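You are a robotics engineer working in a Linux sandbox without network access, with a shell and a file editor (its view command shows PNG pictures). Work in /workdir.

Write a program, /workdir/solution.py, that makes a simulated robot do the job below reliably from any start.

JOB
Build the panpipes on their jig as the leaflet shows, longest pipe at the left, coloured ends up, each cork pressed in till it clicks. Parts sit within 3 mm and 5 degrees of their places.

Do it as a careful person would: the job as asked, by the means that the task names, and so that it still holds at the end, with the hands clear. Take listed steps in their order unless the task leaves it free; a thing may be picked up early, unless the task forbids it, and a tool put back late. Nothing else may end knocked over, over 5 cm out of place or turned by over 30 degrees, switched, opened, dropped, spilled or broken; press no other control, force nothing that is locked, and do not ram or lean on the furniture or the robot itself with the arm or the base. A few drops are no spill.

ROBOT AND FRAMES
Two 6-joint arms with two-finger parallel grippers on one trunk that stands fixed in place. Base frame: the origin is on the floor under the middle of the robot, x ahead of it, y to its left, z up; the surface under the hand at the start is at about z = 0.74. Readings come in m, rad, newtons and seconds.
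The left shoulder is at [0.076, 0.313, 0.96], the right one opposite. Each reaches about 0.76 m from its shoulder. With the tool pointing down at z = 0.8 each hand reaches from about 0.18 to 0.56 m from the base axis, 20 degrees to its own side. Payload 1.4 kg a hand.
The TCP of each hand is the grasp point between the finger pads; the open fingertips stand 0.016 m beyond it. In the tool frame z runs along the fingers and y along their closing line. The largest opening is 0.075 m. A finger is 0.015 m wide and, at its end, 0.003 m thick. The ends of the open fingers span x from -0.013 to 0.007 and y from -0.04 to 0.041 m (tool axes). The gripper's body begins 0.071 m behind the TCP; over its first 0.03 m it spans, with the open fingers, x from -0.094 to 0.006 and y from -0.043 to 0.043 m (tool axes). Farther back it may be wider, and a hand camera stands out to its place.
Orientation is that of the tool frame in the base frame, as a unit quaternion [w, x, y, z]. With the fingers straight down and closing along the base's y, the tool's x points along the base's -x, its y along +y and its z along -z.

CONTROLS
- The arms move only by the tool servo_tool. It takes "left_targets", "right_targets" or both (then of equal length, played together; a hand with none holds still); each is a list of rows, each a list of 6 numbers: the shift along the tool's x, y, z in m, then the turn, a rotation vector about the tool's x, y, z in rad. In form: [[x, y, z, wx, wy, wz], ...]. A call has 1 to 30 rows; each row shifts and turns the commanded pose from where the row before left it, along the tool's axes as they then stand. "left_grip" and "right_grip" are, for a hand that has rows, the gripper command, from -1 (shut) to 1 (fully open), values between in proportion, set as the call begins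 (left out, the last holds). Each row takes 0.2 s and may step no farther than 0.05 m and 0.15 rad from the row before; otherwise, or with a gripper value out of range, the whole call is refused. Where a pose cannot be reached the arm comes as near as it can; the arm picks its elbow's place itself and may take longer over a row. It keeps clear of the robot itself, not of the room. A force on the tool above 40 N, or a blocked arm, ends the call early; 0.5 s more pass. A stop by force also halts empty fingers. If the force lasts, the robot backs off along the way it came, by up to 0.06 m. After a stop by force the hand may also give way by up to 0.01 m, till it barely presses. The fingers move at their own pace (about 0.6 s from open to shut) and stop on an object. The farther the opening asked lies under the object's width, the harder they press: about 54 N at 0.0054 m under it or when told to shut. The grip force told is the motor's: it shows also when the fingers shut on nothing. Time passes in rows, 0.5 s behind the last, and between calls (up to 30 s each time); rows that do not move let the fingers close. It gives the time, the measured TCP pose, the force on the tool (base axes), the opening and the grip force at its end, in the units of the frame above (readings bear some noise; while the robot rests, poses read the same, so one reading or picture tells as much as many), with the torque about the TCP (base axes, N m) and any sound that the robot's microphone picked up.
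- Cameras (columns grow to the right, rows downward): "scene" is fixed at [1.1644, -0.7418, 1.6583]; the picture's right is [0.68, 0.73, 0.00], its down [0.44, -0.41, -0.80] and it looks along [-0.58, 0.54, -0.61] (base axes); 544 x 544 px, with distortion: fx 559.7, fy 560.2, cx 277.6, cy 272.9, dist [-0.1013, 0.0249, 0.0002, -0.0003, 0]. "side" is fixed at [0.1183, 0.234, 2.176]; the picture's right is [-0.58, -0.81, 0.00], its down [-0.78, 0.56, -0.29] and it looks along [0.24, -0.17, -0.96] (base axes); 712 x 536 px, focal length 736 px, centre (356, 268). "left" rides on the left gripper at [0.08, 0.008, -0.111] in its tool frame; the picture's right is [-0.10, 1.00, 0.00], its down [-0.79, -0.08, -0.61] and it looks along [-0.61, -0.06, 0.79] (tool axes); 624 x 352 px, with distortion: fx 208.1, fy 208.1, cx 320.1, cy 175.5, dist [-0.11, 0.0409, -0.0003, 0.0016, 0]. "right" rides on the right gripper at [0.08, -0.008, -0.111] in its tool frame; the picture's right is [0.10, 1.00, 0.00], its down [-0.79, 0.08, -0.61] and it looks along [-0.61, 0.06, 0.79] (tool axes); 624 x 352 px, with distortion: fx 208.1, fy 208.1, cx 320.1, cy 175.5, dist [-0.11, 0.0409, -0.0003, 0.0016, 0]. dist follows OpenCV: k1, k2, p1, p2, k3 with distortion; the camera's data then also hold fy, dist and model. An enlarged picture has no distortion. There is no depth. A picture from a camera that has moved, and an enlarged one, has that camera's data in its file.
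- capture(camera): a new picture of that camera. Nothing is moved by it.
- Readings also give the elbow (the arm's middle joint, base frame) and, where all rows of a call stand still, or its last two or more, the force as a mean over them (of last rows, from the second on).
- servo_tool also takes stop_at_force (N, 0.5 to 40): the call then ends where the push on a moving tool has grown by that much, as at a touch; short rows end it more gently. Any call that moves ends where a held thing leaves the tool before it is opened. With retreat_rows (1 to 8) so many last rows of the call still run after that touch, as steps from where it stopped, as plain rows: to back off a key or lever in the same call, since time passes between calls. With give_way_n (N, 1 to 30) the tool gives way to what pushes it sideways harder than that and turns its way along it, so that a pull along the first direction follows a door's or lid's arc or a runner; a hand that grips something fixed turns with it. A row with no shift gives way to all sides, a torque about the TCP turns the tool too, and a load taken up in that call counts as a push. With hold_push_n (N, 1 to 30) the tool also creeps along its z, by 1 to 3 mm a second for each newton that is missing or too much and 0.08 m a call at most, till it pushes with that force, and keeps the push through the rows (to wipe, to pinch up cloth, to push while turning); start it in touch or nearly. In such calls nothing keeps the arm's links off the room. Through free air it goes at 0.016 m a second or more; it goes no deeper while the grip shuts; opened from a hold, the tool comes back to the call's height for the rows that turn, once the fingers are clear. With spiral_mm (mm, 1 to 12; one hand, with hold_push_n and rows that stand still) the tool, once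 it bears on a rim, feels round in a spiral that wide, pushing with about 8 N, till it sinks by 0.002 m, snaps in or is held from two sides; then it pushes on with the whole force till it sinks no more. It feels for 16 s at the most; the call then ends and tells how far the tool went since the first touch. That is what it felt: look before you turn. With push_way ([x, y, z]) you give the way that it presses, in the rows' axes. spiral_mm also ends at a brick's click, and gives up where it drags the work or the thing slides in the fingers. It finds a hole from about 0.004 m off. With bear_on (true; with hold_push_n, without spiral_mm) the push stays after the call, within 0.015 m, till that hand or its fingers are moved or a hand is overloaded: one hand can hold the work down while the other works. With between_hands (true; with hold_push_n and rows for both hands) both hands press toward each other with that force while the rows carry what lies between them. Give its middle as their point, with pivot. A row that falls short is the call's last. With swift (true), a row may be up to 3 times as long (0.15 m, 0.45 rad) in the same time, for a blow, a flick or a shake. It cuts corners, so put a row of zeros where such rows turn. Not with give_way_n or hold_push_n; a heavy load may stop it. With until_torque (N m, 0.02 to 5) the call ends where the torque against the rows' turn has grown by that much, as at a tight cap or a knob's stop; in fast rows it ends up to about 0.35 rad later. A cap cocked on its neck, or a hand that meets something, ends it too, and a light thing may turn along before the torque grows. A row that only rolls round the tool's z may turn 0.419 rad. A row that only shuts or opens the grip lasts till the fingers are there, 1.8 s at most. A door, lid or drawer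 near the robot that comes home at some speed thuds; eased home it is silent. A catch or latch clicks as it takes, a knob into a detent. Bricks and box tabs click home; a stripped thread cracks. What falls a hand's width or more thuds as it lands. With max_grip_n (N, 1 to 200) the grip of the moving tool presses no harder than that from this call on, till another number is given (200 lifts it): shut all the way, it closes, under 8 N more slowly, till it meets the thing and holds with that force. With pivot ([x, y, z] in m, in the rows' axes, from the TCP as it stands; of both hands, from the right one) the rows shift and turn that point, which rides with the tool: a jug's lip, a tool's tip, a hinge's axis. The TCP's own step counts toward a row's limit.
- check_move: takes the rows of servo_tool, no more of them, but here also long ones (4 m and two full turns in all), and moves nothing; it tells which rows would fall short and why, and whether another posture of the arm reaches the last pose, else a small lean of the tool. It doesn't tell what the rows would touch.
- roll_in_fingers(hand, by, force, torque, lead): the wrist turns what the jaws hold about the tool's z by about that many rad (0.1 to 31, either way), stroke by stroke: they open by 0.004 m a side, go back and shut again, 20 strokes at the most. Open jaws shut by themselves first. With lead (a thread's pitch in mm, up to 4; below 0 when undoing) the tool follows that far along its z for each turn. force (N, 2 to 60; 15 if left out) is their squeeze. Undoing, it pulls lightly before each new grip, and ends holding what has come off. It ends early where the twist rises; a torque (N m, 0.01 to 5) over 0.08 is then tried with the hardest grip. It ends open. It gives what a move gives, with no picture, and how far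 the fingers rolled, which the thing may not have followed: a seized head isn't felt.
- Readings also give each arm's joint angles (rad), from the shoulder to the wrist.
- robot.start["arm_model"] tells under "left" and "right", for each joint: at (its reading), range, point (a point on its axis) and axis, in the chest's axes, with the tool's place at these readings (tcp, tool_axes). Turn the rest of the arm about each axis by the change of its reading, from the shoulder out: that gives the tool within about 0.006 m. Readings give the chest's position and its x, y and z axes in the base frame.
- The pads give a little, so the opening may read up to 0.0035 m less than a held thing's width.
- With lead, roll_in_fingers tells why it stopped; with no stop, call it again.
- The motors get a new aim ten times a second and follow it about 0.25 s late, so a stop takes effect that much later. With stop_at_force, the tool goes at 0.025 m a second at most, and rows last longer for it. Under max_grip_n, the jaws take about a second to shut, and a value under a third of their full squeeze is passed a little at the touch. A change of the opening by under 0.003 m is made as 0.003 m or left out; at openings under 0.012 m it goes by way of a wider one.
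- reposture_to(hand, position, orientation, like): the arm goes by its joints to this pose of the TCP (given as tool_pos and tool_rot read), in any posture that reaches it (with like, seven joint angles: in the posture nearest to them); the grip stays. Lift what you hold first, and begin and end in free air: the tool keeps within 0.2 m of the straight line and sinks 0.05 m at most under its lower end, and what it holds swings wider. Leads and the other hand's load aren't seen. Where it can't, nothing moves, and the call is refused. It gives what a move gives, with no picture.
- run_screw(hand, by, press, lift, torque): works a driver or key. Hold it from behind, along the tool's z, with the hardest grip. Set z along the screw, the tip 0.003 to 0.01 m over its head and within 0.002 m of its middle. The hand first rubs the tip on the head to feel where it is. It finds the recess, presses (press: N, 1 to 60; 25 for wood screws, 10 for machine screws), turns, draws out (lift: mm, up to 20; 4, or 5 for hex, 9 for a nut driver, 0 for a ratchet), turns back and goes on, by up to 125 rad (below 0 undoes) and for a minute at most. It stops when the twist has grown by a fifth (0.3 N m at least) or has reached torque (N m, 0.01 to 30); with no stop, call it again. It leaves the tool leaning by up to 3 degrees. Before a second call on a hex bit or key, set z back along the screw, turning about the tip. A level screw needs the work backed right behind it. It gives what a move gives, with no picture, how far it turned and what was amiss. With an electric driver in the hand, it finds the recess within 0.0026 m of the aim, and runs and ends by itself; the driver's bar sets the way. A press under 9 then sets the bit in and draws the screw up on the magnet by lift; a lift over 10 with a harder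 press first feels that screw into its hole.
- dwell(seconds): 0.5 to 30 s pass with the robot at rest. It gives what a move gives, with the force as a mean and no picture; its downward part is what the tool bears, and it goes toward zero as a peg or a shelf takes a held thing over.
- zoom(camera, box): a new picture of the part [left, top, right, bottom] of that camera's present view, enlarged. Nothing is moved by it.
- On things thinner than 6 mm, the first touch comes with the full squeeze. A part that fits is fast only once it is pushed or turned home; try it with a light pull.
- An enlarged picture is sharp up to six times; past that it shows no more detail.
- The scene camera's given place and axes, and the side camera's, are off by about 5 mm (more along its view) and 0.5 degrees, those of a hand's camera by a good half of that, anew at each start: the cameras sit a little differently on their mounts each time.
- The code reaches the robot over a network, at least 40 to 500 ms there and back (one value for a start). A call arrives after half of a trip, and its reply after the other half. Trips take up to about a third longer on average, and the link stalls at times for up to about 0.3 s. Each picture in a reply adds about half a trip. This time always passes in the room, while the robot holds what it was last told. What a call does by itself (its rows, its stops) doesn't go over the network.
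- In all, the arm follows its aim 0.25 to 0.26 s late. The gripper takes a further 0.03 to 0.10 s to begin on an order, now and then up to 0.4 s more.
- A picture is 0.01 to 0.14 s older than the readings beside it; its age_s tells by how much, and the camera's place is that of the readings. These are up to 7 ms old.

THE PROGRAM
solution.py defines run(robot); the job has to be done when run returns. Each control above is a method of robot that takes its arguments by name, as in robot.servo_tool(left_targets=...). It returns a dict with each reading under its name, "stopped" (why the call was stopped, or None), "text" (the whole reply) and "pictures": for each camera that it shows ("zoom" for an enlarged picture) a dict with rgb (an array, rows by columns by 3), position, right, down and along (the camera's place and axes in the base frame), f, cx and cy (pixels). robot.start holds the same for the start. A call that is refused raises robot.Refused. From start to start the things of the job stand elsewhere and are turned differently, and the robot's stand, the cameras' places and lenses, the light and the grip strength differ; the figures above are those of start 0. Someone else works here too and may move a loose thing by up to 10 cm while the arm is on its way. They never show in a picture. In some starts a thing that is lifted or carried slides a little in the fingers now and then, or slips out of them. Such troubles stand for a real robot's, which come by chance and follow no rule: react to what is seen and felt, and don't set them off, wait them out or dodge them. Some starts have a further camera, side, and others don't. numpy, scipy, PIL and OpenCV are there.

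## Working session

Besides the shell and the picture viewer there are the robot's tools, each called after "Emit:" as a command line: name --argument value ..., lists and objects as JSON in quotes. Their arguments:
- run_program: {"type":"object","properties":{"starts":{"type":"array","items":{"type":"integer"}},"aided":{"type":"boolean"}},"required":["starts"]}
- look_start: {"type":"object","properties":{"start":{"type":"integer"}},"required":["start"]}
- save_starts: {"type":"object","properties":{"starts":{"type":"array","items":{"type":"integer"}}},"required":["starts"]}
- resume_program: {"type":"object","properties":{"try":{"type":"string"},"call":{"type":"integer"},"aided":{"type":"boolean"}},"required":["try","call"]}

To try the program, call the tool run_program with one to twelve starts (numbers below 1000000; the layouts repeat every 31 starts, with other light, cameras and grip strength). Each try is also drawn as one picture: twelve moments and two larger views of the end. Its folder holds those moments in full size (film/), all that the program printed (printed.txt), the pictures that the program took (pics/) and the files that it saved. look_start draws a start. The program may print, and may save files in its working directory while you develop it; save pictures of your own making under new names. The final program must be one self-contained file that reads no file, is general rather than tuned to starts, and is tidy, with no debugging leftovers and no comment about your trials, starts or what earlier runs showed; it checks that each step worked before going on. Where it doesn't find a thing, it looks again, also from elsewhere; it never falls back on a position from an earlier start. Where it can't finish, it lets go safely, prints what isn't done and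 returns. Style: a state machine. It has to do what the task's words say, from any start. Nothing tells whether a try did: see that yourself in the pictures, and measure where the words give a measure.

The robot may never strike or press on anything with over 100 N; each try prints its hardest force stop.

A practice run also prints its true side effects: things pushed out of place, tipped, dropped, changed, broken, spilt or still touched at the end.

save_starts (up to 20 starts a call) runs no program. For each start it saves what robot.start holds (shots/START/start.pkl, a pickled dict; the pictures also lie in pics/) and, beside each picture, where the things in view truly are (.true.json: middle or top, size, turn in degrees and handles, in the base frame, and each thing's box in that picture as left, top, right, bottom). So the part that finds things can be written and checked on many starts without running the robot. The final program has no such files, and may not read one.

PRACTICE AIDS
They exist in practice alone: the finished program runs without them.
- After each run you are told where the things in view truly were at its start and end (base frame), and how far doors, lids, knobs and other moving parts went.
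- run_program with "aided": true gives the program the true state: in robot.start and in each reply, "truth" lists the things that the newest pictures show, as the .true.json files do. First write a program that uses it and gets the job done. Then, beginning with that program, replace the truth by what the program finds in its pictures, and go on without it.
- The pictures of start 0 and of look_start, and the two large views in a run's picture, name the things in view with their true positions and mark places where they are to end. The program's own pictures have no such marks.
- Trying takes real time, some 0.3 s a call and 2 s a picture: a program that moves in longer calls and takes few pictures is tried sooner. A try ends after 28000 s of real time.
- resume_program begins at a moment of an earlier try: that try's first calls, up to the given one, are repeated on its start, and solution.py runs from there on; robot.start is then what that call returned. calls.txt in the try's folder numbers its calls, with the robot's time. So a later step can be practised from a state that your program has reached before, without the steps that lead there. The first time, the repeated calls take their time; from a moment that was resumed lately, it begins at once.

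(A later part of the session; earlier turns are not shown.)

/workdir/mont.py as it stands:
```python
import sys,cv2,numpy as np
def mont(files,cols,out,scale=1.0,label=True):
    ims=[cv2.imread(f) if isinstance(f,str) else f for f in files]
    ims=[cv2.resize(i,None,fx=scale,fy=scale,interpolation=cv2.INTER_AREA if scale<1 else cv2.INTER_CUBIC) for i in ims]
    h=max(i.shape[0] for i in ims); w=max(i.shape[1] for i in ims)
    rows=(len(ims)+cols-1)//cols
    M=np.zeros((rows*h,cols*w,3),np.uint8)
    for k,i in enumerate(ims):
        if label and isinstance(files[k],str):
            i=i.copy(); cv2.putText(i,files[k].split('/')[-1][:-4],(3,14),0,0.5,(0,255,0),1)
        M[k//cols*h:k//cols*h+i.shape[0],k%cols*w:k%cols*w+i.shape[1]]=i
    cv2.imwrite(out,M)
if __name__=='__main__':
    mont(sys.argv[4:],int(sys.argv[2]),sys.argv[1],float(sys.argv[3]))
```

Emit:
run_program --starts '[0]'

```text
start 0: the program ran to its end; ended at 47 s after 59 calls; force stops 0; side effects: none; picture: runs/005_start0/film.png
truly, at the start (base frame, m): plain band middle [0.327, 0.029, 0.748], turned 47.0 degrees; strap band middle [0.598, 0.108, 0.748], turned -131.0 degrees; cane pipe middle [0.612, 0.31, 0.838], turned -98.0 degrees; cane pipe middle [0.605, 0.258, 0.829], turned -98.0 degrees; cane pipe middle [0.619, 0.361, 0.821], turned -98.0 degrees; cane pipe middle [0.568, 0.369, 0.81], turned -98.0 degrees; cane pipe middle [0.554, 0.266, 0.804], turned -98.0 degrees; cane pipe middle [0.509, 0.324, 0.797], turned -98.0 degrees; cane pipe middle [0.502, 0.273, 0.792], turned -98.0 degrees; cane pipe middle [0.516, 0.376, 0.788], turned -98.0 degrees; tuning cork middle [0.45, -0.077, 0.749], turned 116.0 degrees; tuning cork middle [0.443,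 -0.16, 0.76], turned -90.0 degrees; tuning cork middle [0.439, -0.252, 0.749], turned 9.0 degrees; tuning cork middle [0.504, -0.071, 0.749], turned 151.0 degrees; tuning cork middle [0.477, -0.263, 0.749], turned 122.0 degrees; tuning cork middle [0.635, -0.143, 0.749], turned -48.0 degrees
truly, at the end (base frame, m): plain band middle [0.327, 0.029, 0.748], turned 47.0 degrees; strap band middle [0.598, 0.108, 0.748], turned -131.0 degrees; cane pipe middle [0.612, 0.31, 0.838], turned -98.0 degrees; cane pipe middle [0.605, 0.258, 0.829], turned -98.0 degrees; cane pipe middle [0.619, 0.361, 0.821], turned -98.0 degrees; cane pipe middle [0.568, 0.369, 0.81], turned -98.0 degrees; cane pipe middle [0.554, 0.266, 0.804], turned -98.0 degrees; cane pipe middle [0.509, 0.324, 0.797], turned -98.0 degrees; cane pipe middle [0.502, 0.273, 0.792], turned -98.0 degrees; cane pipe middle [0.516, 0.376, 0.788], turned -98.0 degrees; tuning cork middle [0.45, -0.077, 0.749], turned 116.0 degrees; tuning cork middle [0.443, -0.16, 0.76], turned -90.0 degrees; tuning cork middle [0.439, -0.252, 0.749], turned 9.0 degrees; tuning cork middle [0.504, -0.071, 0.749], turned 151.0 degrees; tuning cork middle [0.477, -0.263, 0.749], turned 122.0 degrees; tuning cork middle [0.635, -0.143, 0.749], turned -48.0 degrees
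0.8747] err [-0.0991  0.521  -1.5028] [ 0.1145 -0.115  -0.1142] F [2.3, 0.3, 0.1] [0.03, 0.588, 0.0, 1.482, 1.07, 1.574, 0.033] [] None 0.6
t 43.3 pos [ 0.4266 -0.2878  0.8759] err [ 0.2009  1.015  -1.3027] [ 0.1146 -0.0001 -0.    ] F [-1.0, -1.0, -1.2] [0.031, 0.588, 0.0, 1.477, 1.075, 1.574, 0.033] [] None 0.62
t 44.1 pos [ 0.4275 -0.288   0.8778] err [ 1.1009  0.809  -0.4027] [ 0.1145 -0.1147  0.0003] F [-1.2, -0.6, -0.2] [0.031, 0.588, 0.0, 1.468, 1.082, 1.574, 0.033] [] None 0.68
t 44.9 pos [ 0.427  -0.2881  0.8781] err [ 0.6009  0.703  -1.1027] [ 0.1146 -0.0001 -0.    ] F [0.5, 0.4, -2.6] [0.031, 0.588, 0.0, 1.468, 1.084, 1.574, 0.033] [] None 0.83

{'stopped': None, 'text': 'right hand would fall short: row 1 (row 1: joint 4 at its end (1 is at the shoulder); short by 0.3 m and 0.0 rad; no clear posture reaches the last pose from here)', 'right hand would fall short': 'row 1 (row 1: joint 4 at its end (1 is at the shoulder); short by 0.3 m and 0.0 rad; no clear posture reaches the last pose from here)', 'pictures': {}}
taken dict_keys(['stopped', 'text', 'taken', 'pictures'])
2.47 times; it has an f, cx and cy of its own {'position': array([ 0.3472, -0.2951,  0.9891]), 'right': array([-0.0949,  0.9955, -0.0058]), 'down': array([0.787 , 0.0786, 0.6119]), 'along': array([ 0.6097,  0.0535, -0.7909]), 'f': 515.0, 'cx': 313.2, 'cy': 195.9, 'age_s': 0.038, 'rgb': (350, 624, 3)}
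1.65 times; it has an f, cx and cy of its own {'position': array([ 0.3472, -0.2951,  0.9891]), 'right': array([-0.0949,  0.9955, -0.0058]), 'down': array([0.787 , 0.0786, 0.6119]), 'along': array([ 0.6097,  0.0535, -0.7909]), 'f': 343.4, 'cx': 348.9, 'cy': 130.6, 'age_s': 0.031, 'rgb': (350, 624, 3)}
clock: 47.1
left_tool_pos: [0.2423, 0.4828, 1.0184]
left_tool_rot: [0.001, 0.0, 1.0, 0.004]
left_ft_force: [-0.4, -0.4, 0.1]
left_mean force: [-0.38, 0.12, -0.16]
left_ft_torque: [0.01, 0.0, -0.02]
left_finger_gap: 0.075
left_finger_force: 0.0
left_joint angles: [-0.677, 0.075, 0.0, 1.595, 1.466, 1.576, -0.675]
left_elbow: [0.091, 0.325, 1.2231]
right_tool_pos: [0.427, -0.2881, 0.8781]
right_tool_rot: [0.0, 0.001, 1.0, -0.002]
right_ft_force: [1.0, -0.5, -0.9]
right_mean force: [0.32, 0.14, -0.68]
right_ft_torque: [0.04, -0.03, -0.01]
right_finger_gap: 0.075
right_finger_force: 0.0
right_joint angles: [0.031, 0.588, 0.0, 1.468, 1.084, 1.574, 0.033]
right_elbow: [0.2261, -0.2949, 1.1799]
chest position: [0.0, 0.0001, 0.96]
chest axes: [[1.0, 0.0, 0.0], [0.0, 1.0, 0.0], [0.0, 0.0, 1.0]]
```

```bash
cd /workdir; cut -c1-210 runs/005_start0/printed.txt | head -85
```

```text
t 0.8 pos [ 0.2763 -0.4378  0.98  ] err [ 0.2  0.1 -0.1] [0. 0. 0.] F [-0.9, 0.4, -0.7] [-0.483, 0.082, 0.0, 1.74, 1.316, 1.578, -0.482] [] None 0.64
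clock: 0.8
left_tool_pos: [0.2422, 0.4829, 1.0184]
left_tool_rot: [0.001, -0.001, 1.0, 0.004]
left_ft_force: [-0.2, 0.4, 1.3]
left_mean force: [0.04, 0.83, 0.05]
left_ft_torque: [0.02, 0.0, 0.0]
left_finger_gap: 0.075
left_finger_force: 0.0
left_joint angles: [-0.677, 0.075, 0.0, 1.595, 1.466, 1.576, -0.675]
left_elbow: [0.091, 0.325, 1.2231]
right_tool_pos: [0.2763, -0.4378, 0.98]
right_tool_rot: [0.0, 0.001, 1.0, -0.003]
right_ft_force: [-0.9, 0.4, -0.7]
right_mean force: [-0.71, 0.06, -0.29]
right_ft_torque: [-0.01, 0.0, -0.01]
right_finger_gap: 0.075
right_finger_force: 0.2
right_joint angles: [-0.483, 0.082, 0.0, 1.74, 1.316, 1.578, -0.482]
right_elbow: [0.0971, -0.319, 1.2229]
right joints allow a turn about the tool's z of: [2.618, -1.571]
chest position: [0.0, 0.0001, 0.96]
chest axes: [[1.0, 0.0, 0.0], [0.0, 1.0, 0.0], [0.0, 0.0, 1.0]]
dict_keys(['stopped', 'text', 'clock', 'left_tool_pos', 'left_tool_rot', 'left_ft_force', 'left_mean force', 'left_ft_torque', 'left_finger_gap', 'left_finger_force', 'left_joint angles', 'left_elbow', 'right_t
t 1.6 pos [ 0.2763 -0.4378  0.98  ] err [ 0.2  0.1 -0.1] [0. 0. 0.] F [-0.4, -0.4, -0.2] [-0.483, 0.082, 0.0, 1.74, 1.316, 1.578, -0.482] [] None 0.65
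t 3.3 pos [ 0.4273 -0.2884  0.8762] err [ 0.9009  0.403  -3.0027] [-0.0002 -0.2288  0.1153] F [-5.6, -1.2, -0.1] [0.03, 0.588, 0.0, 1.475, 1.075, 1.576, 0.03] [] None 1.27
t 4.1 pos [ 0.4278 -0.2882  0.8761] err [ 1.4009  0.603  -3.1027] [ 0.1144 -0.2286  0.2299] F [-3.6, -1.6, -0.1] [0.03, 0.588, 0.0, 1.473, 1.073, 1.574, 0.03] [] None 0.64
t 4.9 pos [ 0.4278 -0.2882  0.8761] err [ 1.4009  0.603  -3.1027] [ 0.1144 -0.2286  0.2299] F [-2.6, 0.2, -0.1] [0.03, 0.588, 0.0, 1.473, 1.073, 1.574, 0.03] [] None 0.55
t 5.7 pos [ 0.4278 -0.2882  0.8761] err [ 1.4009  0.603  -3.1027] [ 0.1144 -0.2286  0.2299] F [-2.4, -1.1, 0.0] [0.03, 0.588, 0.0, 1.473, 1.073, 1.574, 0.03] [] None 0.65
t 6.5 pos [ 0.4268 -0.2876  0.8765] err [ 1.4009  1.201  -2.7027] [ 0.1145 -0.114   0.2295] F [0.0, 0.0, -0.6] [0.031, 0.588, 0.0, 1.473, 1.079, 1.574, 0.03] [] None 1.04
t 7.3 pos [ 0.4251 -0.2881  0.8768] err [ 0.7009  0.699  -2.4027] [0.1146 0.0002 0.1146] F [2.3, -0.3, 0.2] [0.031, 0.583, 0.0, 1.482, 1.079, 1.574, 0.03] [] None 0.73
t 8.2 pos [ 0.4241 -0.288   0.878 ] err [ 0.7009  0.797  -1.2027] [0.1147 0.1148 0.1142] F [0.8, 0.7, -0.8] [0.031, 0.579, 0.0, 1.484, 1.08, 1.574, 0.03] [] None 0.73
t 9.0 pos [ 0.4236 -0.2881  0.8783] err [ 1.2009  0.695  -0.9027] [0.1147 0.1148 0.1142] F [2.8, 0.2, -0.2] [0.031, 0.576, 0.0, 1.485, 1.08, 1.574, 0.03] [] None 0.7
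t 9.8 pos [ 0.4211 -0.2883  0.8788] err [-0.2991  0.493  -0.4027] [0.1148 0.2294 0.1139] F [2.8, -0.2, 0.8] [0.03, 0.569, 0.0, 1.497, 1.079, 1.574, 0.031] [] None 0.59
t 10.6 pos [ 0.4206 -0.2878  0.8783] err [ 0.2009  0.991  -0.9027] [0.1148 0.2294 0.1139] F [3.3, 0.4, 0.1] [0.031, 0.567, 0.0, 1.503, 1.075, 1.574, 0.031] [] None 0.65
t 11.4 pos [ 0.4193 -0.2884  0.8783] err [-0.0991  0.389  -0.9027] [0.1148 0.2294 0.1139] F [4.7, 0.6, -0.7] [0.031, 0.56, 0.0, 1.511, 1.072, 1.574, 0.031] [] None 0.65
t 12.2 pos [ 0.4189 -0.2879  0.8786] err [ 0.5009  0.887  -0.6027] [0.1147 0.1148 0.1142] F [3.2, 0.5, 0.1] [0.031, 0.559, 0.0, 1.513, 1.072, 1.574, 0.031] [] None 0.9

t 13.0 pos [ 0.4186 -0.2883  0.878 ] err [-0.7991  0.489  -1.2027] [ 0.1148  0.2291 -0.0007] F [3.1, 0.1, -0.1] [0.03, 0.559, 0.0, 1.515, 1.07, 1.574, 0.031] [] None 0.58
t 13.9 pos [ 0.4209 -0.2884  0.8797] err [0.5009 0.391  0.4973] [ 0.1144 -0.2293  0.0007] F [-3.6, -0.5, 0.0] [0.03, 0.56, 0.0, 1.506, 1.072, 1.574, 0.031] [] None 0.65
t 14.7 pos [ 0.4222 -0.2885  0.8798] err [0.8009 0.293  0.5973] [ 0.1144 -0.2293  0.0007] F [-3.6, -0.2, -0.1] [0.03, 0.564, 0.0, 1.499, 1.075, 1.574, 0.031] [] None 0.73
t 15.5 pos [ 0.4231 -0.2886  0.879 ] err [ 0.7009  0.195  -0.2027] [ 0.1144 -0.2293  0.0007] F [-2.8, 0.3, -0.3] [0.03, 0.569, 0.0, 1.494, 1.075, 1.574, 0.031] [] None 0.68
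t 16.3 pos [ 0.4243 -0.2883  0.8792] err [ 0.9009  0.497  -0.0027] [ 0.1144 -0.2293  0.0007] F [-4.2, -0.1, -0.3] [0.03, 0.574, 0.0, 1.487, 1.079, 1.574, 0.031] [] None 0.69
t 17.1 pos [ 0.4244 -0.2883  0.8792] err [ 0.0009  0.499  -0.0027] [ 0.1144 -0.2293  0.0007] F [-3.2, -0.5, -0.1] [0.03, 0.574, 0.0, 1.487, 1.079, 1.574, 0.031] [] None 0.74
t 17.9 pos [ 0.4257 -0.2883  0.8795] err [0.3009 0.501  0.2973] [ 0.1144 -0.2293  0.0007] F [-2.8, -0.1, -0.8] [0.03, 0.579, 0.0, 1.477, 1.082, 1.574, 0.031] [] None 1.0
t 18.7 pos [ 0.4268 -0.2884  0.8795] err [0.4009 0.403  0.2973] [ 0.1144 -0.2293  0.0007] F [-3.3, -0.2, -0.1] [0.03, 0.583, 0.0, 1.47, 1.086, 1.574, 0.031] [] None 0.57

t 19.6 pos [ 0.4267 -0.2877  0.8789] err [ 0.2989  0.103  -0.2967] [ 0.1145 -0.1144  0.1149] F [0.9, 0.3, -0.2] [0.031, 0.585, 0.0, 1.47, 1.086, 1.574, 0.031] [] None 0.67
t 20.4 pos [ 0.4261 -0.2869  0.8787] err [-0.3031 -0.097  -0.4907] [0.1146 0.0002 0.1146] F [2.1, -0.1, 0.3] [0.033, 0.585, 0.0, 1.473, 1.086, 1.574, 0.033] [] None 0.68
t 21.2 pos [ 0.426  -0.2858  0.8785] err [-0.4051  0.0031 -0.6847] [0.1146 0.0002 0.1146] F [-1.5, 0.0, -0.4] [0.037, 0.585, 0.0, 1.471, 1.087, 1.574, 0.037] [] None 0.62
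t 22.0 pos [ 0.4264 -0.2855  0.879 ] err [-0.0071 -0.6969 -0.1787] [ 0.1145 -0.1144  0.1149] F [1.8, -0.6, -0.5] [0.037, 0.585, 0.0, 1.47, 1.087, 1.574, 0.037] [] None 0.58
t 22.8 pos [ 0.4265 -0.284   0.879 ] err [ 0.0909 -0.1969 -0.1727] [0.1146 0.0002 0.1146] F [-0.9, -0.4, 0.4] [0.04, 0.585, 0.0, 1.47, 1.087, 1.574, 0.04] [] None 0.61
t 23.6 pos [ 0.4262 -0.2833  0.8793] err [-0.2111 -0.4969  0.1333] [0.1146 0.0002 0.1146] F [-2.3, 0.2, 0.6] [0.042, 0.585, 0.0, 1.47, 1.087, 1.574, 0.042] [] None 1.07
t 24.5 pos [ 0.4262 -0.2816  0.8792] err [-0.2131  0.2031  0.0393] [0.1146 0.0002 0.1146] F [1.2, 0.0, -0.3] [0.047, 0.585, 0.0, 1.47, 1.087, 1.574, 0.047] [] None 0.58
t 25.3 pos [ 0.4265 -0.2808  0.8796] err [0.0849 0.0032 0.4453] [ 0.1145 -0.1144  0.1149] F [1.0, -0.6, 0.3] [0.049, 0.585, 0.0, 1.466, 1.089, 1.574, 0.049] [] None 0.56

t 26.1 pos [ 0.426  -0.2811  0.8793] err [-0.4131  0.7031  0.1393] [0.1146 0.0002 0.1146] F [2.2, 0.4, 0.5] [0.049, 0.585, 0.0, 1.468, 1.089, 1.574, 0.049] [] None 0.59
t 26.9 pos [ 0.4262 -0.2815  0.8793] err [-0.2111  1.3031  0.1333] [ 0.1146 -0.0001 -0.    ] F [0.6, -0.6, 0.0] [0.045, 0.585, 0.0, 1.468, 1.089, 1.574, 0.047] [] None 0.79
t 27.7 pos [ 0.4267 -0.2824  0.8798] err [0.2909 1.4031 0.6273] [ 0.1145 -0.115  -0.1142] F [0.8, -0.4, -0.4] [0.044, 0.585, 0.0, 1.466, 1.089, 1.574, 0.047] [] None 0.7
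t 28.5 pos [ 0.4277 -0.2841  0.8801] err [1.2929 0.7031 0.9213] [ 0.1144 -0.23   -0.2285] F [3.9, 1.3, -0.1] [0.04, 0.586, 0.0, 1.463, 1.089, 1.574, 0.045] [] None 0.58
t 29.4 pos [ 0.4272 -0.285   0.8797] err [0.7949 0.8031 0.5153] [ 0.1145 -0.1154 -0.2288] F [1.8, 0.0, 0.1] [0.037, 0.586, 0.0, 1.463, 1.091, 1.574, 0.042] [] None 1.05
t 30.2 pos [ 0.4272 -0.285   0.8797] err [0.7969 1.803  0.5093] [ 0.1145 -0.1154 -0.2288] F [2.5, 0.0, 0.5] [0.037, 0.586, 0.0, 1.463, 1.091, 1.574, 0.042] [] None 0.69
t 31.0 pos [ 0.4275 -0.2861  0.8798] err [1.0989 1.703  0.6033] [ 0.1145 -0.1154 -0.2288] F [-0.1, 0.6, 0.1] [0.035, 0.586, 0.0, 1.463, 1.091, 1.574, 0.04] [] None 0.69
t 31.8 pos [ 0.4259 -0.2873  0.8792] err [-0.4991  1.503  -0.0027] [ 0.1147  0.1141 -0.1149] F [6.8, -0.1, 0.2] [0.031, 0.585, 0.0, 1.47, 1.089, 1.574, 0.037] [] None 0.69

t 32.6 pos [ 0.4262 -0.287   0.8782] err [-0.1991  1.809  -0.0027] [ 0.1147  0.1141 -0.1149] F [0.6, 0.2, 1.3] [0.033, 0.586, 0.0, 1.471, 1.086, 1.574, 0.037] [] None 0.54
t 33.5 pos [ 0.4264 -0.2872  0.8772] err [ 0.0009  1.615  -0.0027] [ 0.1146 -0.0005 -0.1146] F [-0.6, -0.1, -0.6] [0.033, 0.588, 0.0, 1.473, 1.082, 1.574, 0.037] [] None 0.69
t 34.3 pos [ 0.4262 -0.2877  0.8767] err [-0.1991  1.121   0.4972] [ 0.1146 -0.0005 -0.1146] F [0.9, 0.5, 1.0] [0.031, 0.586, 0.0, 1.477, 1.079, 1.574, 0.035] [] None 0.66
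t 35.1 pos [ 0.4271 -0.2876  0.8756] err [0.7009 1.227  0.3972] [ 0.1145 -0.115  -0.1142] F [-0.4, 0.0, 1.4] [0.031, 0.59, 0.0, 1.477, 1.075, 1.574, 0.035] [] None 1.1
t 35.9 pos [ 0.427  -0.2867  0.8747] err [0.6009 2.133  0.4972] [ 0.1145 -0.1147  0.0003] F [-0.5, -0.1, 1.2] [0.033, 0.59, 0.0, 1.478, 1.072, 1.574, 0.035] [] None 0.75
t 36.7 pos [ 0.4265 -0.2875  0.8731] err [ 0.1009  1.339  -0.1028] [ 0.1146 -0.0005 -0.1146] F [3.8, 0.6, 0.3] [0.031, 0.59, 0.0, 1.485, 1.066, 1.574, 0.035] [] None 0.67
t 37.5 pos [ 0.4264 -0.2874  0.8726] err [0.0009 1.445  0.3972] [ 0.1147  0.1141 -0.1149] F [-2.6, 1.0, 0.8] [0.031, 0.592, 0.0, 1.484, 1.066, 1.574, 0.035] [] None 0.71
t 38.4 pos [ 0.4263 -0.2877  0.872 ] err [-0.099   1.151   0.7971] [ 0.1146 -0.0005 -0.1146] F [-2.6, 0.4, 0.3] [0.031, 0.592, 0.0, 1.487, 1.063, 1.574, 0.035] [] None 0.74

t 39.2 pos [ 0.426  -0.288   0.8718] err [-0.3991  0.845  -0.4028] [ 0.1147  0.1141 -0.1149] F [-3.4, -0.6, -1.6] [0.03, 0.593, 0.0, 1.487, 1.065, 1.574, 0.033] [] None 0.72
t 40.0 pos [ 0.4265 -0.2886  0.8732] err [ 0.1009  0.239  -0.0028] [ 0.1146 -0.0005 -0.1146] F [1.1, -0.7, -0.6] [0.03, 0.592, 0.0, 1.484, 1.066, 1.574, 0.033] [] None 0.61
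t 40.8 pos [ 0.4265 -0.2886  0.8732] err [ 0.1009  0.233  -1.0028] [ 0.1146 -0.0005 -0.1146] F [1.5, 1.4, -1.2] [0.03, 0.592, 0.0, 1.484, 1.066, 1.574, 0.033] [] None 1.04
t 41.6 pos [ 0.4263 -0.2883  0.8747] err [-0.0991  0.527  -0.5028] [ 0.1145 -0.115  -0.1142] F [3.7, 0.8, 0.2] [0.03, 0.588, 0.0, 1.482, 1.07, 1.574, 0.033] [] None 0.58
t 42.5 pos [ 0.4263 -0.2883  0.8747] err [-0.0991  0.521  -1.5028] [ 0.1145 -0.115  -0.1142] F [2.3, 0.3, 0.1] [0.03, 0.588, 0.0, 1.482, 1.07, 1.574, 0.033] [] None 0.6
t 43.3 pos [ 0.4266 -0.2878  0.8759] err [ 0.2009  1.015  -1.3027] [ 0.1146 -0.0001 -0.    ] F [-1.0, -1.0, -1.2] [0.031, 0.588, 0.0, 1.477, 1.075, 1.574, 0.033] [] None 0.62
t 44.1 pos [ 0.4275 -0.288   0.8778] err [ 1.1009  0.809  -0.4027] [ 0.1145 -0.1147  0.0003] F [-1.2, -0.6, -0.2] [0.031, 0.588, 0.0, 1.468, 1.082, 1.574, 0.033] [] None 0.68
t 44.9 pos [ 0.427  -0.2881  0.8781] err [ 0.6009  0.703  -1.1027] [ 0.1146 -0.0001 -0.    ] F [0.5, 0.4, -2.6] [0.031, 0.588, 0.0, 1.468, 1.084, 1.574, 0.033] [] None 0.83

{'stopped': None, 'text': 'right hand would fall short: row 1 (row 1: joint 4 at its end (1 is at the shoulder); short by 0.3 m and 0.0 rad; no clear posture reaches the last pose from here)', 'right hand would
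taken dict_keys(['stopped', 'text', 'taken', 'pictures'])
```

```bash
cd /workdir; mkdir -p src; cat > src/base0.py <<'EOF'
import time
import numpy as np, cv2, pickle
from scipy.spatial.transform import Rotation as Rot
np.set_printoptions(precision=4,suppress=True,linewidth=200)
def rotvec(v): return cv2.Rodrigues(np.asarray(v,float))[0]
def logrot(R): return Rot.from_matrix(R).as_rotvec()
def pose(R=np.eye(3),p=(0,0,0)):
    T=np.eye(4); T[:3,:3]=R; T[:3,3]=p; return T
def inv(T): return pose(T[:3,:3].T,-T[:3,:3].T@T[:3,3])
def unit(v): v=np.asarray(v,float); return v/np.linalg.norm(v)
def Rx(a): return rotvec([a,0,0])
def Ry(a): return rotvec([0,a,0])
def Rz(a): return rotvec([0,0,a])
def read_pose(r,h):
    w,x,y,z=r[h+'_tool_rot']
    return pose(Rot.from_quat([x,y,z,w]).as_matrix(),r[h+'_tool_pos'])
DOWN=np.diag([-1.,1,-1])
def tool_rot(az,tilt=0,side=0):
    return Rz(np.radians(az))@Rx(np.radians(side))@Ry(-np.radians(tilt))@DOWN
BASE={'left':np.array([0.06,0.3,0.96]),'right':np.array([0.06,-0.3,0.96])}
L1,L2,A2=0.264,np.hypot(0.245,0.06),np.arctan2(0.06,0.245)
FLAT=np.array([[0,0,1.],[0,1,0],[-1,0,0]])
LO=np.array([-2.58,-1.53,0.035,-1.535,-1.535,-2.059]); HI=np.array([2.58,2.059,2.85,1.535,1.535,2.059])
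def fk(h,a):
    R1=Rz(a[0]); p=BASE[h]+R1@[0.02,0,0]
    R=R1@Ry(a[1]); p=p+R@[0,0,L1]
    R=R@Ry(a[2]-np.pi/2); p=p+R@[0.245,0,0.06]
    R=R@Ry(a[3]); p=p+R@[0.074,0,0]
    R=R@Rz(a[4])@Rx(a[5])@FLAT
    return pose(R,p+R@[0.044,0,0.1663])
def ik(h,T):
    R=T[:3,:3]; W=T[:3,3]-R@[0.044,0,0.1663]-BASE[h]
    a1=np.arctan2(W[1],W[0]); M=Rz(-a1)@R@FLAT.T
    a5=np.arcsin(np.clip(M[1,0],-1,1)); pitch=np.arctan2(-M[2,0],M[0,0]); a6=np.arctan2(-M[1,2],M[1,1])
    r=np.hypot(W[0],W[1])-0.02-0.074*np.cos(pitch); z=W[2]+0.074*np.sin(pitch)
    d=np.hypot(r,z); c=(d*d-L1*L1-L2*L2)/(2*L1*L2)
    if abs(c)>1: return None
    b=np.arccos(c); a2=np.arctan2(r,z)-np.arctan2(L2*np.sin(b),L1+L2*c); a3=b+A2
    a=np.array([a1,a2,a3,pitch-a2-a3+np.pi/2,a5,a6])
    return a if np.all(a>LO) and np.all(a<HI) else None
def joints(r,h):
    q=np.array(r[h+'_joint angles'])[[0,1,3,4,5,6]]; s=1 if h=='right' else -1
    return np.array([s*q[0],q[1],q[2],q[3],-s*(q[4]-np.pi/2),s*q[5]])
CAM={h:pose(np.array([unit(r),unit(d),unit(a)]).T,p) for h,p,r,d,a in (('left',[0.08,0.008,-0.111],[-0.1,1,0],[-0.79,-0.08,-0.61],[-0.61,-0.06,0.79]),('right',[0.08,-0.008,-0.111],[0.1,1,0],[-0.79,0.08,-0.61],[-0.61,0.06,0.79]))}
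def project(pic,P):
    P=np.asarray(P,float)
    d=P-np.asarray(pic['position'])
    z=d@np.asarray(pic['along']); x=d@np.asarray(pic['right'])/z; y=d@np.asarray(pic['down'])/z
    if 'dist' in pic:
        k1,k2,p1,p2,k3=pic['dist']; r2=x*x+y*y; g=1+k1*r2+k2*r2*r2+k3*r2**3
        x,y=x*g+2*p1*x*y+p2*(r2+2*x*x),y*g+p1*(r2+2*y*y)+2*p2*x*y
    return np.stack([pic['cx']+pic['f']*x,pic['cy']+pic.get('fy',pic['f'])*y],-1)
class Bot:
    def __init__(s,robot):
        s.robot=robot; s.r=robot.start; s.log=[]; s.n=0; s.start=robot.start
    def T(s,h): return read_pose(s.r,h)
    def servo(s,h,rows,grip=None,**k):
        if grip is not None: k[h+'_grip']=float(grip)
        s.r=s.robot.servo_tool(**{h+'_targets':[[float(x) for x in r] for r in rows]},**k)
        if s.r['stopped']: print('STOP',s.r['stopped'])
        return s.r
    def play(s,h,Ts,**k):
        C=s.T(h); rows=[]
        for T in Ts:
            D=inv(C)@T; rows.append(np.r_[D[:3,3],logrot(D[:3,:3])]); C=T
        for i in range(0,len(rows),30):
            s.servo(h,rows[i:i+30],**k)
            if s.r['stopped']: break
    def jmove(s,h,T,step=0.04,**k):
        a=ik(h,s.T(h)); b=ik(h,T)
        if a is None: a=joints(s.r,h)
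        assert b is not None,'unreachable'
        n=1
        while True:
            Ts=[fk(h,a+(b-a)*t) for t in np.linspace(0,1,n+1)]
            if all(np.linalg.norm((inv(A)@B)[:3,3])<step and np.linalg.norm(logrot((inv(A)@B)[:3,:3]))<step*3 for A,B in zip(Ts,Ts[1:])): break
            n+=1
        s.play(h,Ts[1:],**k)
    def line(s,h,T,step=0.02,**k):
        A=s.T(h); w=logrot(A[:3,:3].T@T[:3,:3]); d=T[:3,3]-A[:3,3]
        n=int(max(np.linalg.norm(d)/step,np.linalg.norm(w)/(step*3)))+1
        s.play(h,[pose(A[:3,:3]@rotvec(w*t),A[:3,3]+d*t) for t in np.arange(1,n+1)/n],**k)
    def keep(s,p,cam,tag):
        s.n+=1
        s.log.append(dict(n=s.n,cam=cam,tag=tag,pic={a:b for a,b in p.items() if a!='rgb'},r={a:b for a,b in s.r.items() if a not in('pictures','arm_model')}))
        pickle.dump(s.log,open('log.pkl','wb'))
        return p
    def cap(s,cam,tag=''): return s.keep(s.robot.capture(camera=cam)['pictures'][cam],cam,tag)
    def zoom(s,cam,box,tag=''): return s.keep(s.robot.zoom(camera=cam,box=[int(b) for b in box])['pictures']['zoom'],cam,tag)
    def zoom_at(s,cam,P,k,tag=''):
        p=dict(s.start['pictures'][cam])
        if cam in CAM:
            C=s.T(cam)@CAM[cam]; p.update(position=C[:3,3],right=C[:3,0],down=C[:3,1],along=C[:3,2])
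        H,W=p['rgb'].shape[:2]; u,v=project(p,P); w,hh=W/k/2,H/k/2
        u=np.clip(u,w,W-w); v=np.clip(v,hh,H-hh)
        return s.zoom(cam,[u-w,v-hh,u+w,v+hh],tag)
EOF
cat > t.py <<'EOF'
exec(open('src/base0.py').read())
s=pickle.load(open('shots/0/start.pkl','rb'))
for h in BASE:
    print(joints(s,h), ik(h,read_pose(s,h))); print(fk(h,joints(s,h))-read_pose(s,h))
    p=s['pictures'][h]; print(inv(read_pose(s,h))@pose(np.array([p['right'],p['down'],p['along']]).T,p['position']))
for i in range(5):
    a=np.random.uniform(LO,HI)*0.5; a[2]=abs(a[2])+0.4; print(a-ik('left',fk('left',a)) if ik('left',fk('left',a)) is not None else None)
import json
def L(n):
    return json.load(open(f'runs/003_start0/pics/{n:03d}_zoom.json'))
def ray(p,u,v): return np.array(p['position']),unit(np.array(p['along'])+np.array(p['right'])*(u-p['cx'])/p['f']+np.array(p['down'])*(v-p['cy'])/p['f'])
def tri(*rs):
    A=sum(np.eye(3)-np.outer(d,d) for o,d in rs); b=sum((np.eye(3)-np.outer(d,d))@o for o,d in rs); x=np.linalg.solve(A,b); return x
a,b=L(4),L(9)
for name,p,q in (('peg1',(926-712,872-536),(386,130)),('peg8',(1202-712,680-536),(186,254)),('postL',(874-712,900-536),(423,91)),('postR',(1251-712,640-536),(148,258)),('boltR',(1317-712,630-536),(92,378)),('cornerRfar',(1249-712,583-536),(160,381)),('cornerRnear',(1337-712,693-536),(65,315)),('cornerLfar',(797-712,890-536),(493,166))):
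    print(name,tri(ray(a,*p),ray(b,*q)))
EOF
python3 t.py
```

```text
[0.677  0.075  1.595  1.466  0.0052 0.675 ] [0.6761 0.0744 1.5953 1.4653 0.005  0.6761]
[[ 0.     -0.002  -0.0009 -0.0002]
 [-0.002   0.     -0.0004  0.0001]
 [ 0.0009 -0.0004 -0.     -0.    ]
 [ 0.      0.      0.      0.    ]]
[[-0.0969 -0.7869 -0.6094  0.0799]
 [ 0.9953 -0.0754 -0.0608  0.0078]
 [ 0.002  -0.6125  0.7905 -0.1122]
 [ 0.      0.      0.      1.    ]]
[-0.483   0.082   1.74    1.316  -0.0072 -0.482 ] [-0.4848  0.0817  1.7401  1.317  -0.0053 -0.4828]
[[-0.     -0.001  -0.0002  0.0003]
 [-0.001  -0.     -0.002   0.    ]
 [ 0.0002 -0.002   0.     -0.0001]
 [ 0.      0.      0.      0.    ]]
[[ 0.0968 -0.7865 -0.61    0.0797]
 [ 0.9952  0.0782  0.0572 -0.0074]
 [ 0.0026 -0.6127  0.7904 -0.1114]
 [ 0.      0.      0.      1.    ]]
[ 0.  0. -0.  0. -0. -0.]
[-0.  0. -0.  0.  0.  0.]
[ 0.  0. -0.  0. -0.  0.]
[ 0.  0.  0. -0. -0.  0.]
[ 0.  0. -0.  0. -0. -0.]
peg1 [0.4561 0.1569 0.8003]
peg8 [0.4566 0.0107 0.8006]
postL [0.4565 0.1828 0.8124]
postR [ 0.4561 -0.0151  0.8125]
boltR [ 0.4562 -0.0519  0.758 ]
cornerRfar [ 0.489  -0.0381  0.7693]
cornerRnear [ 0.4242 -0.0395  0.7705]
cornerLfar [0.49   0.2057 0.7701]
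```

```bash
cd /workdir; cat > exp.py <<'EOF'
def run(robot):
    b=Bot(robot)
    J=np.array([0.456,0.084,0.78])
    def look(h,az,tilt,dist,target,k,side=0,off=0.0):
        R=tool_rot(az,tilt,side); C=pose(R,[0,0,0])@CAM[h]
        d=unit(C[:3,2]-off*C[:3,1])
        T=pose(R,target-d*dist-C[:3,3])
        if ik(h,T) is None: print('unreach',h,az,tilt,T[:3,3]); return
        print(h,az,tilt,T[:3,3],ik(h,T))
        assert T[2,3]>0.81
        b.jmove(h,T); b.line(h,T)
        b.zoom_at(h,target,k,'jig')
    h='right'
    b.jmove(h,pose(tool_rot(0,0),[0.3,-0.15,0.95]))
    look(h,0,0,0.28,J,1.7,off=0.25)
    look(h,20,15,0.22,J,1.5,off=0.25)
    look(h,50,30,0.2,J+[0,-0.07,0],2.5,off=0.3)
    look(h,50,30,0.17,J+[0,-0.09,0],5,off=0.3)
    look(h,0,35,0.2,J+[0,-0.08,0],3,off=0.35)
    look(h,0,35,0.25,J,1.6,off=0.35)
    look(h,70,0,0.25,J+[0,-0.05,0],2,off=0.3)
    look(h,70,-20,0.25,J+[0,-0.05,0],2,off=0.3)
    K=np.array([0.49,-0.16,0.755])
    look(h,0,0,0.25,K,2,off=0.3)
    look(h,10,-10,0.25,K,2,off=0.3)
    look(h,-30,20,0.2,np.array([0.439,-0.252,0.749]),6,off=0.3)
    look(h,40,20,0.2,np.array([0.45,-0.077,0.749]),6,off=0.3)
    b.jmove(h,pose(tool_rot(0,0),[0.3,-0.35,0.95]))
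    h='left'
    b.jmove(h,pose(tool_rot(0,0),[0.3,0.15,1.0]))
    look(h,0,0,0.28,J,1.7,off=0.25)
    look(h,-20,15,0.22,J,1.5,off=0.25)
    look(h,-50,30,0.2,J+[0,0.05,0],2.5,off=0.3)
    look(h,0,35,0.25,J,1.6,off=0.35)
    look(h,-70,0,0.25,J+[0,0.0,0],2,off=0.3)
    b.jmove(h,pose(tool_rot(0,0),[0.3,0.15,1.0]))
    look(h,0,10,0.33,np.array([0.56,0.32,0.84]),1.7,off=0.3)
    # gripper seen by the other hand and the fixed cameras
    b.jmove('left',pose(tool_rot(0,0),[0.33,0.15,0.93]))
    b.jmove('right',pose(tool_rot(90,45),[0.33,-0.1,0.95]))
    for az in (0,-45,-90):
        b.jmove('left',pose(tool_rot(az,0),[0.33,0.15,0.93]))
        P=b.T('left')[:3,3]
        b.zoom_at('right',P+[0,0,0.06],1.5,'grip')
        b.zoom_at('scene',P+[0,0,0.08],3,'grip')
    for g in (1,0,-0.5,-1):
        b.servo('left',[[0]*6]*4,grip=g); print(g,b.r['left_finger_gap'])
        b.zoom_at('left',P,3,'fingers')
        b.zoom_at('right',P,6,'grip')
EOF
cat src/base0.py exp.py > solution.py
```

```text
(no output)
```

Emit:
run_program --starts '[0]'

```text
start 0: the program ran to its end; ended at 67 s after 66 calls; force stops 0; side effects: none; picture: runs/006_start0/film.png
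truly, at the start (base frame, m): plain band middle [0.327, 0.029, 0.748], turned 47.0 degrees; strap band middle [0.598, 0.108, 0.748], turned -131.0 degrees; cane pipe middle [0.612, 0.31, 0.838], turned -98.0 degrees; cane pipe middle [0.605, 0.258, 0.829], turned -98.0 degrees; cane pipe middle [0.619, 0.361, 0.821], turned -98.0 degrees; cane pipe middle [0.568, 0.369, 0.81], turned -98.0 degrees; cane pipe middle [0.554, 0.266, 0.804], turned -98.0 degrees; cane pipe middle [0.509, 0.324, 0.797], turned -98.0 degrees; cane pipe middle [0.502, 0.273, 0.792], turned -98.0 degrees; cane pipe middle [0.516, 0.376, 0.788], turned -98.0 degrees; tuning cork middle [0.45, -0.077, 0.749], turned 116.0 degrees; tuning cork middle [0.443, -0.16, 0.76], turned -90.0 degrees; tuning cork middle [0.439, -0.252, 0.749], turned 9.0 degrees; tuning cork middle [0.504, -0.071, 0.749], turned 151.0 degrees; tuning cork middle [0.477, -0.263, 0.749], turned 122.0 degrees; tuning cork middle [0.635, -0.143, 0.749], turned -48.0 degrees
truly, at the end (base frame, m): plain band middle [0.327, 0.029, 0.748], turned 47.0 degrees; strap band middle [0.598, 0.108, 0.748], turned -131.0 degrees; cane pipe middle [0.612, 0.31, 0.838], turned -98.0 degrees; cane pipe middle [0.605, 0.258, 0.829], turned -98.0 degrees; cane pipe middle [0.619, 0.361, 0.821], turned -98.0 degrees; cane pipe middle [0.568, 0.369, 0.81], turned -98.0 degrees; cane pipe middle [0.554, 0.266, 0.804], turned -98.0 degrees; cane pipe middle [0.509, 0.324, 0.797], turned -98.0 degrees; cane pipe middle [0.502, 0.273, 0.792], turned -98.0 degrees; cane pipe middle [0.516, 0.376, 0.788], turned -98.0 degrees; tuning cork middle [0.45, -0.077, 0.749], turned 116.0 degrees; tuning cork middle [0.443, -0.16, 0.76],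 turned -90.0 degrees; tuning cork middle [0.439, -0.252, 0.749], turned 9.0 degrees; tuning cork middle [0.504, -0.071, 0.749], turned 151.0 degrees; tuning cork middle [0.477, -0.263, 0.749], turned 122.0 degrees; tuning cork middle [0.635, -0.143, 0.749], turned -48.0 degrees
unreach right 0 0 [0.4237 0.0811 0.9253]
right 20 15 [0.4268 0.0728 0.8652] [ 0.794   1.0921  0.6096  1.2026 -0.1116  0.4316]
right 50 30 [ 0.4355 -0.0087  0.8497] [ 0.6377  0.5769  1.6462  0.4068  0.1167 -0.2044]
right 50 30 [ 0.4497 -0.0102  0.8308] [ 0.6159  0.6448  1.6155  0.372   0.1273 -0.2236]
right 0 35 [0.4247 0.0059 0.8541] [ 0.7864  0.5897  1.6182  0.4744 -0.418   0.6873]
right 0 35 [0.3846 0.0844 0.8839] [ 0.9669  0.7083  1.2874  0.7674 -0.4917  0.8708]
unreach right 70 0 [0.4533 0.0248 0.9023]
unreach right 70 -20 [0.4678 0.0647 0.8981]
right 0 0 [ 0.4805 -0.1606  0.8773] [0.2915 0.9368 0.8695 1.3353 0.     0.2915]
unreach right 10 -10 [ 0.5018 -0.1586  0.8771]
right -30 20 [ 0.424  -0.2421  0.8229] [ 0.1853  0.4087  1.975   0.4884 -0.2245  0.6783]
right 40 20 [ 0.4355 -0.0877  0.8229] [ 0.5077  0.5902  1.6961  0.5121  0.0648 -0.1792]
left 0 0 [0.4237 0.0869 0.9253] [-0.4816  0.7963  0.9315  1.4138  0.     -0.4816]
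left -20 15 [0.4268 0.0952 0.8652] [-0.5094  0.5582  1.5555  0.7693  0.0413 -0.155 ]
left -50 30 [0.4355 0.1567 0.8497] [-0.3042  0.3557  1.9749  0.3582 -0.2725  0.5053]
left 0 35 [0.3846 0.0836 0.8839] [-0.6844  0.2239  2.0251  0.3955  0.3711 -0.5892]
left -70 0 [0.4533 0.0932 0.9023] [-0.5461  0.8968  0.8435  1.4013  0.      0.6757]
unreach left 0 10 [0.4882 0.3234 1.0273]
1 0.075
0 0.038
-0.5 0.019
-1 0.0
```

```bash
cd /workdir; P=runs/006_start0/pics; ls runs/006_start0 $P | tr '\n' ' '; python3 mont.py v/a.png 3 1 $P/00[1-9]_zoom.png $P/01[0-2]_zoom.png; python3 mont.py v/b.png 3 1 $P/01[4-9]_zoom.png $P/02[0-7]_zoom.png
```

```text
runs/006_start0: calls.txt film film.png log.pkl pics printed.txt solution.py  runs/006_start0/pics: 000_left.json 000_left.png 000_right.json 000_right.png 000_scene.json 000_scene.png 000_side.json 000_side.png 005_zoom.json 005_zoom.png 008_zoom.json 008_zoom.png 011_zoom.json 011_zoom.png 015_zoom.json 015_zoom.png 018_zoom.json 018_zoom.png 022_zoom.json 022_zoom.png 025_zoom.json 025_zoom.png 029_zoom.json 029_zoom.png 035_zoom.json 035_zoom.png 038_zoom.json 038_zoom.png 042_zoom.json 042_zoom.png 045_zoom.json 045_zoom.png 049_zoom.json 049_zoom.png 055_zoom.json 055_zoom.png 056_zoom.json 056_zoom.png 058_zoom.json 058_zoom.png 059_zoom.json 059_zoom.png 062_zoom.json 062_zoom.png 063_zoom.json 063_zoom.png 065_zoom.json 065_zoom.png 066_zoom.json 066_zoom.png 068_zoom.json 068_zoom.png 069_zoom.json 069_zoom.png 072_zoom.json 072_zoom.png 073_zoom.json 073_zoom.png 075_zoom.json 075_zoom.png 076_zoom.json 076_zoom.png 
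```

View /workdir/v/a.png

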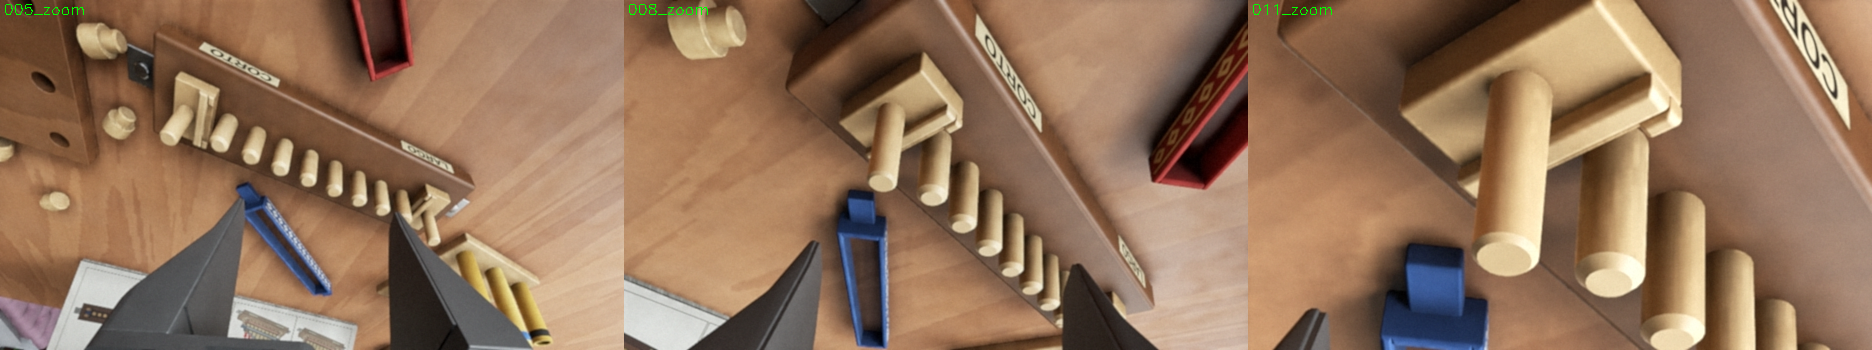

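View /workdir/v/b.png

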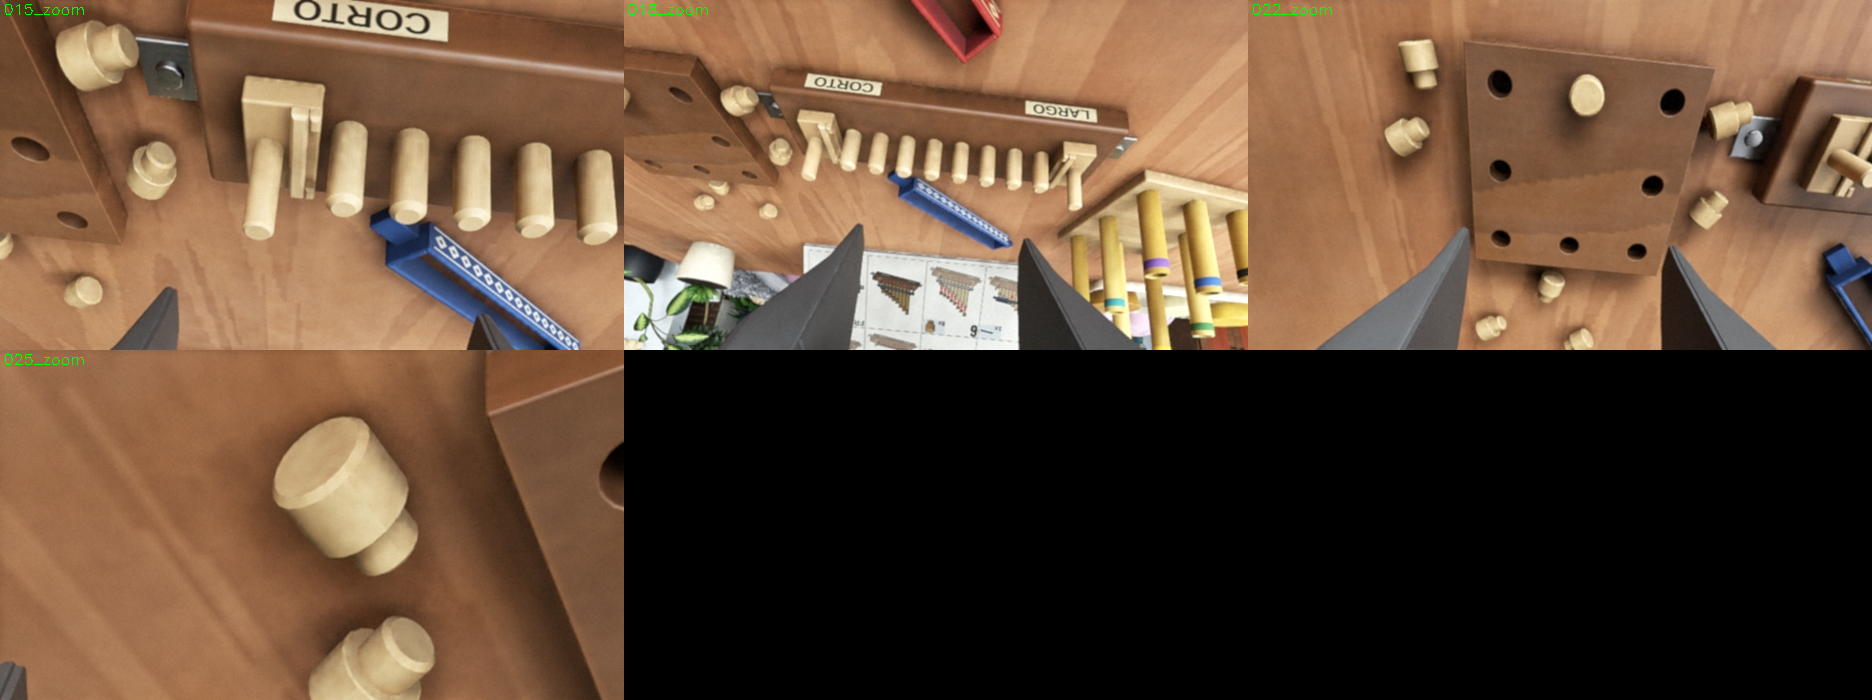

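```bash
cd /workdir; P=runs/006_start0/pics; python3 mont.py v/a.png 3 1 $P/0{55,58,62}_zoom.png $P/0{56,59,63}_zoom.png; python3 mont.py v/b.png 3 1 $P/0{65,68,72,66,69,73,75,76,29}_zoom.png
```

```text
(no output)
```

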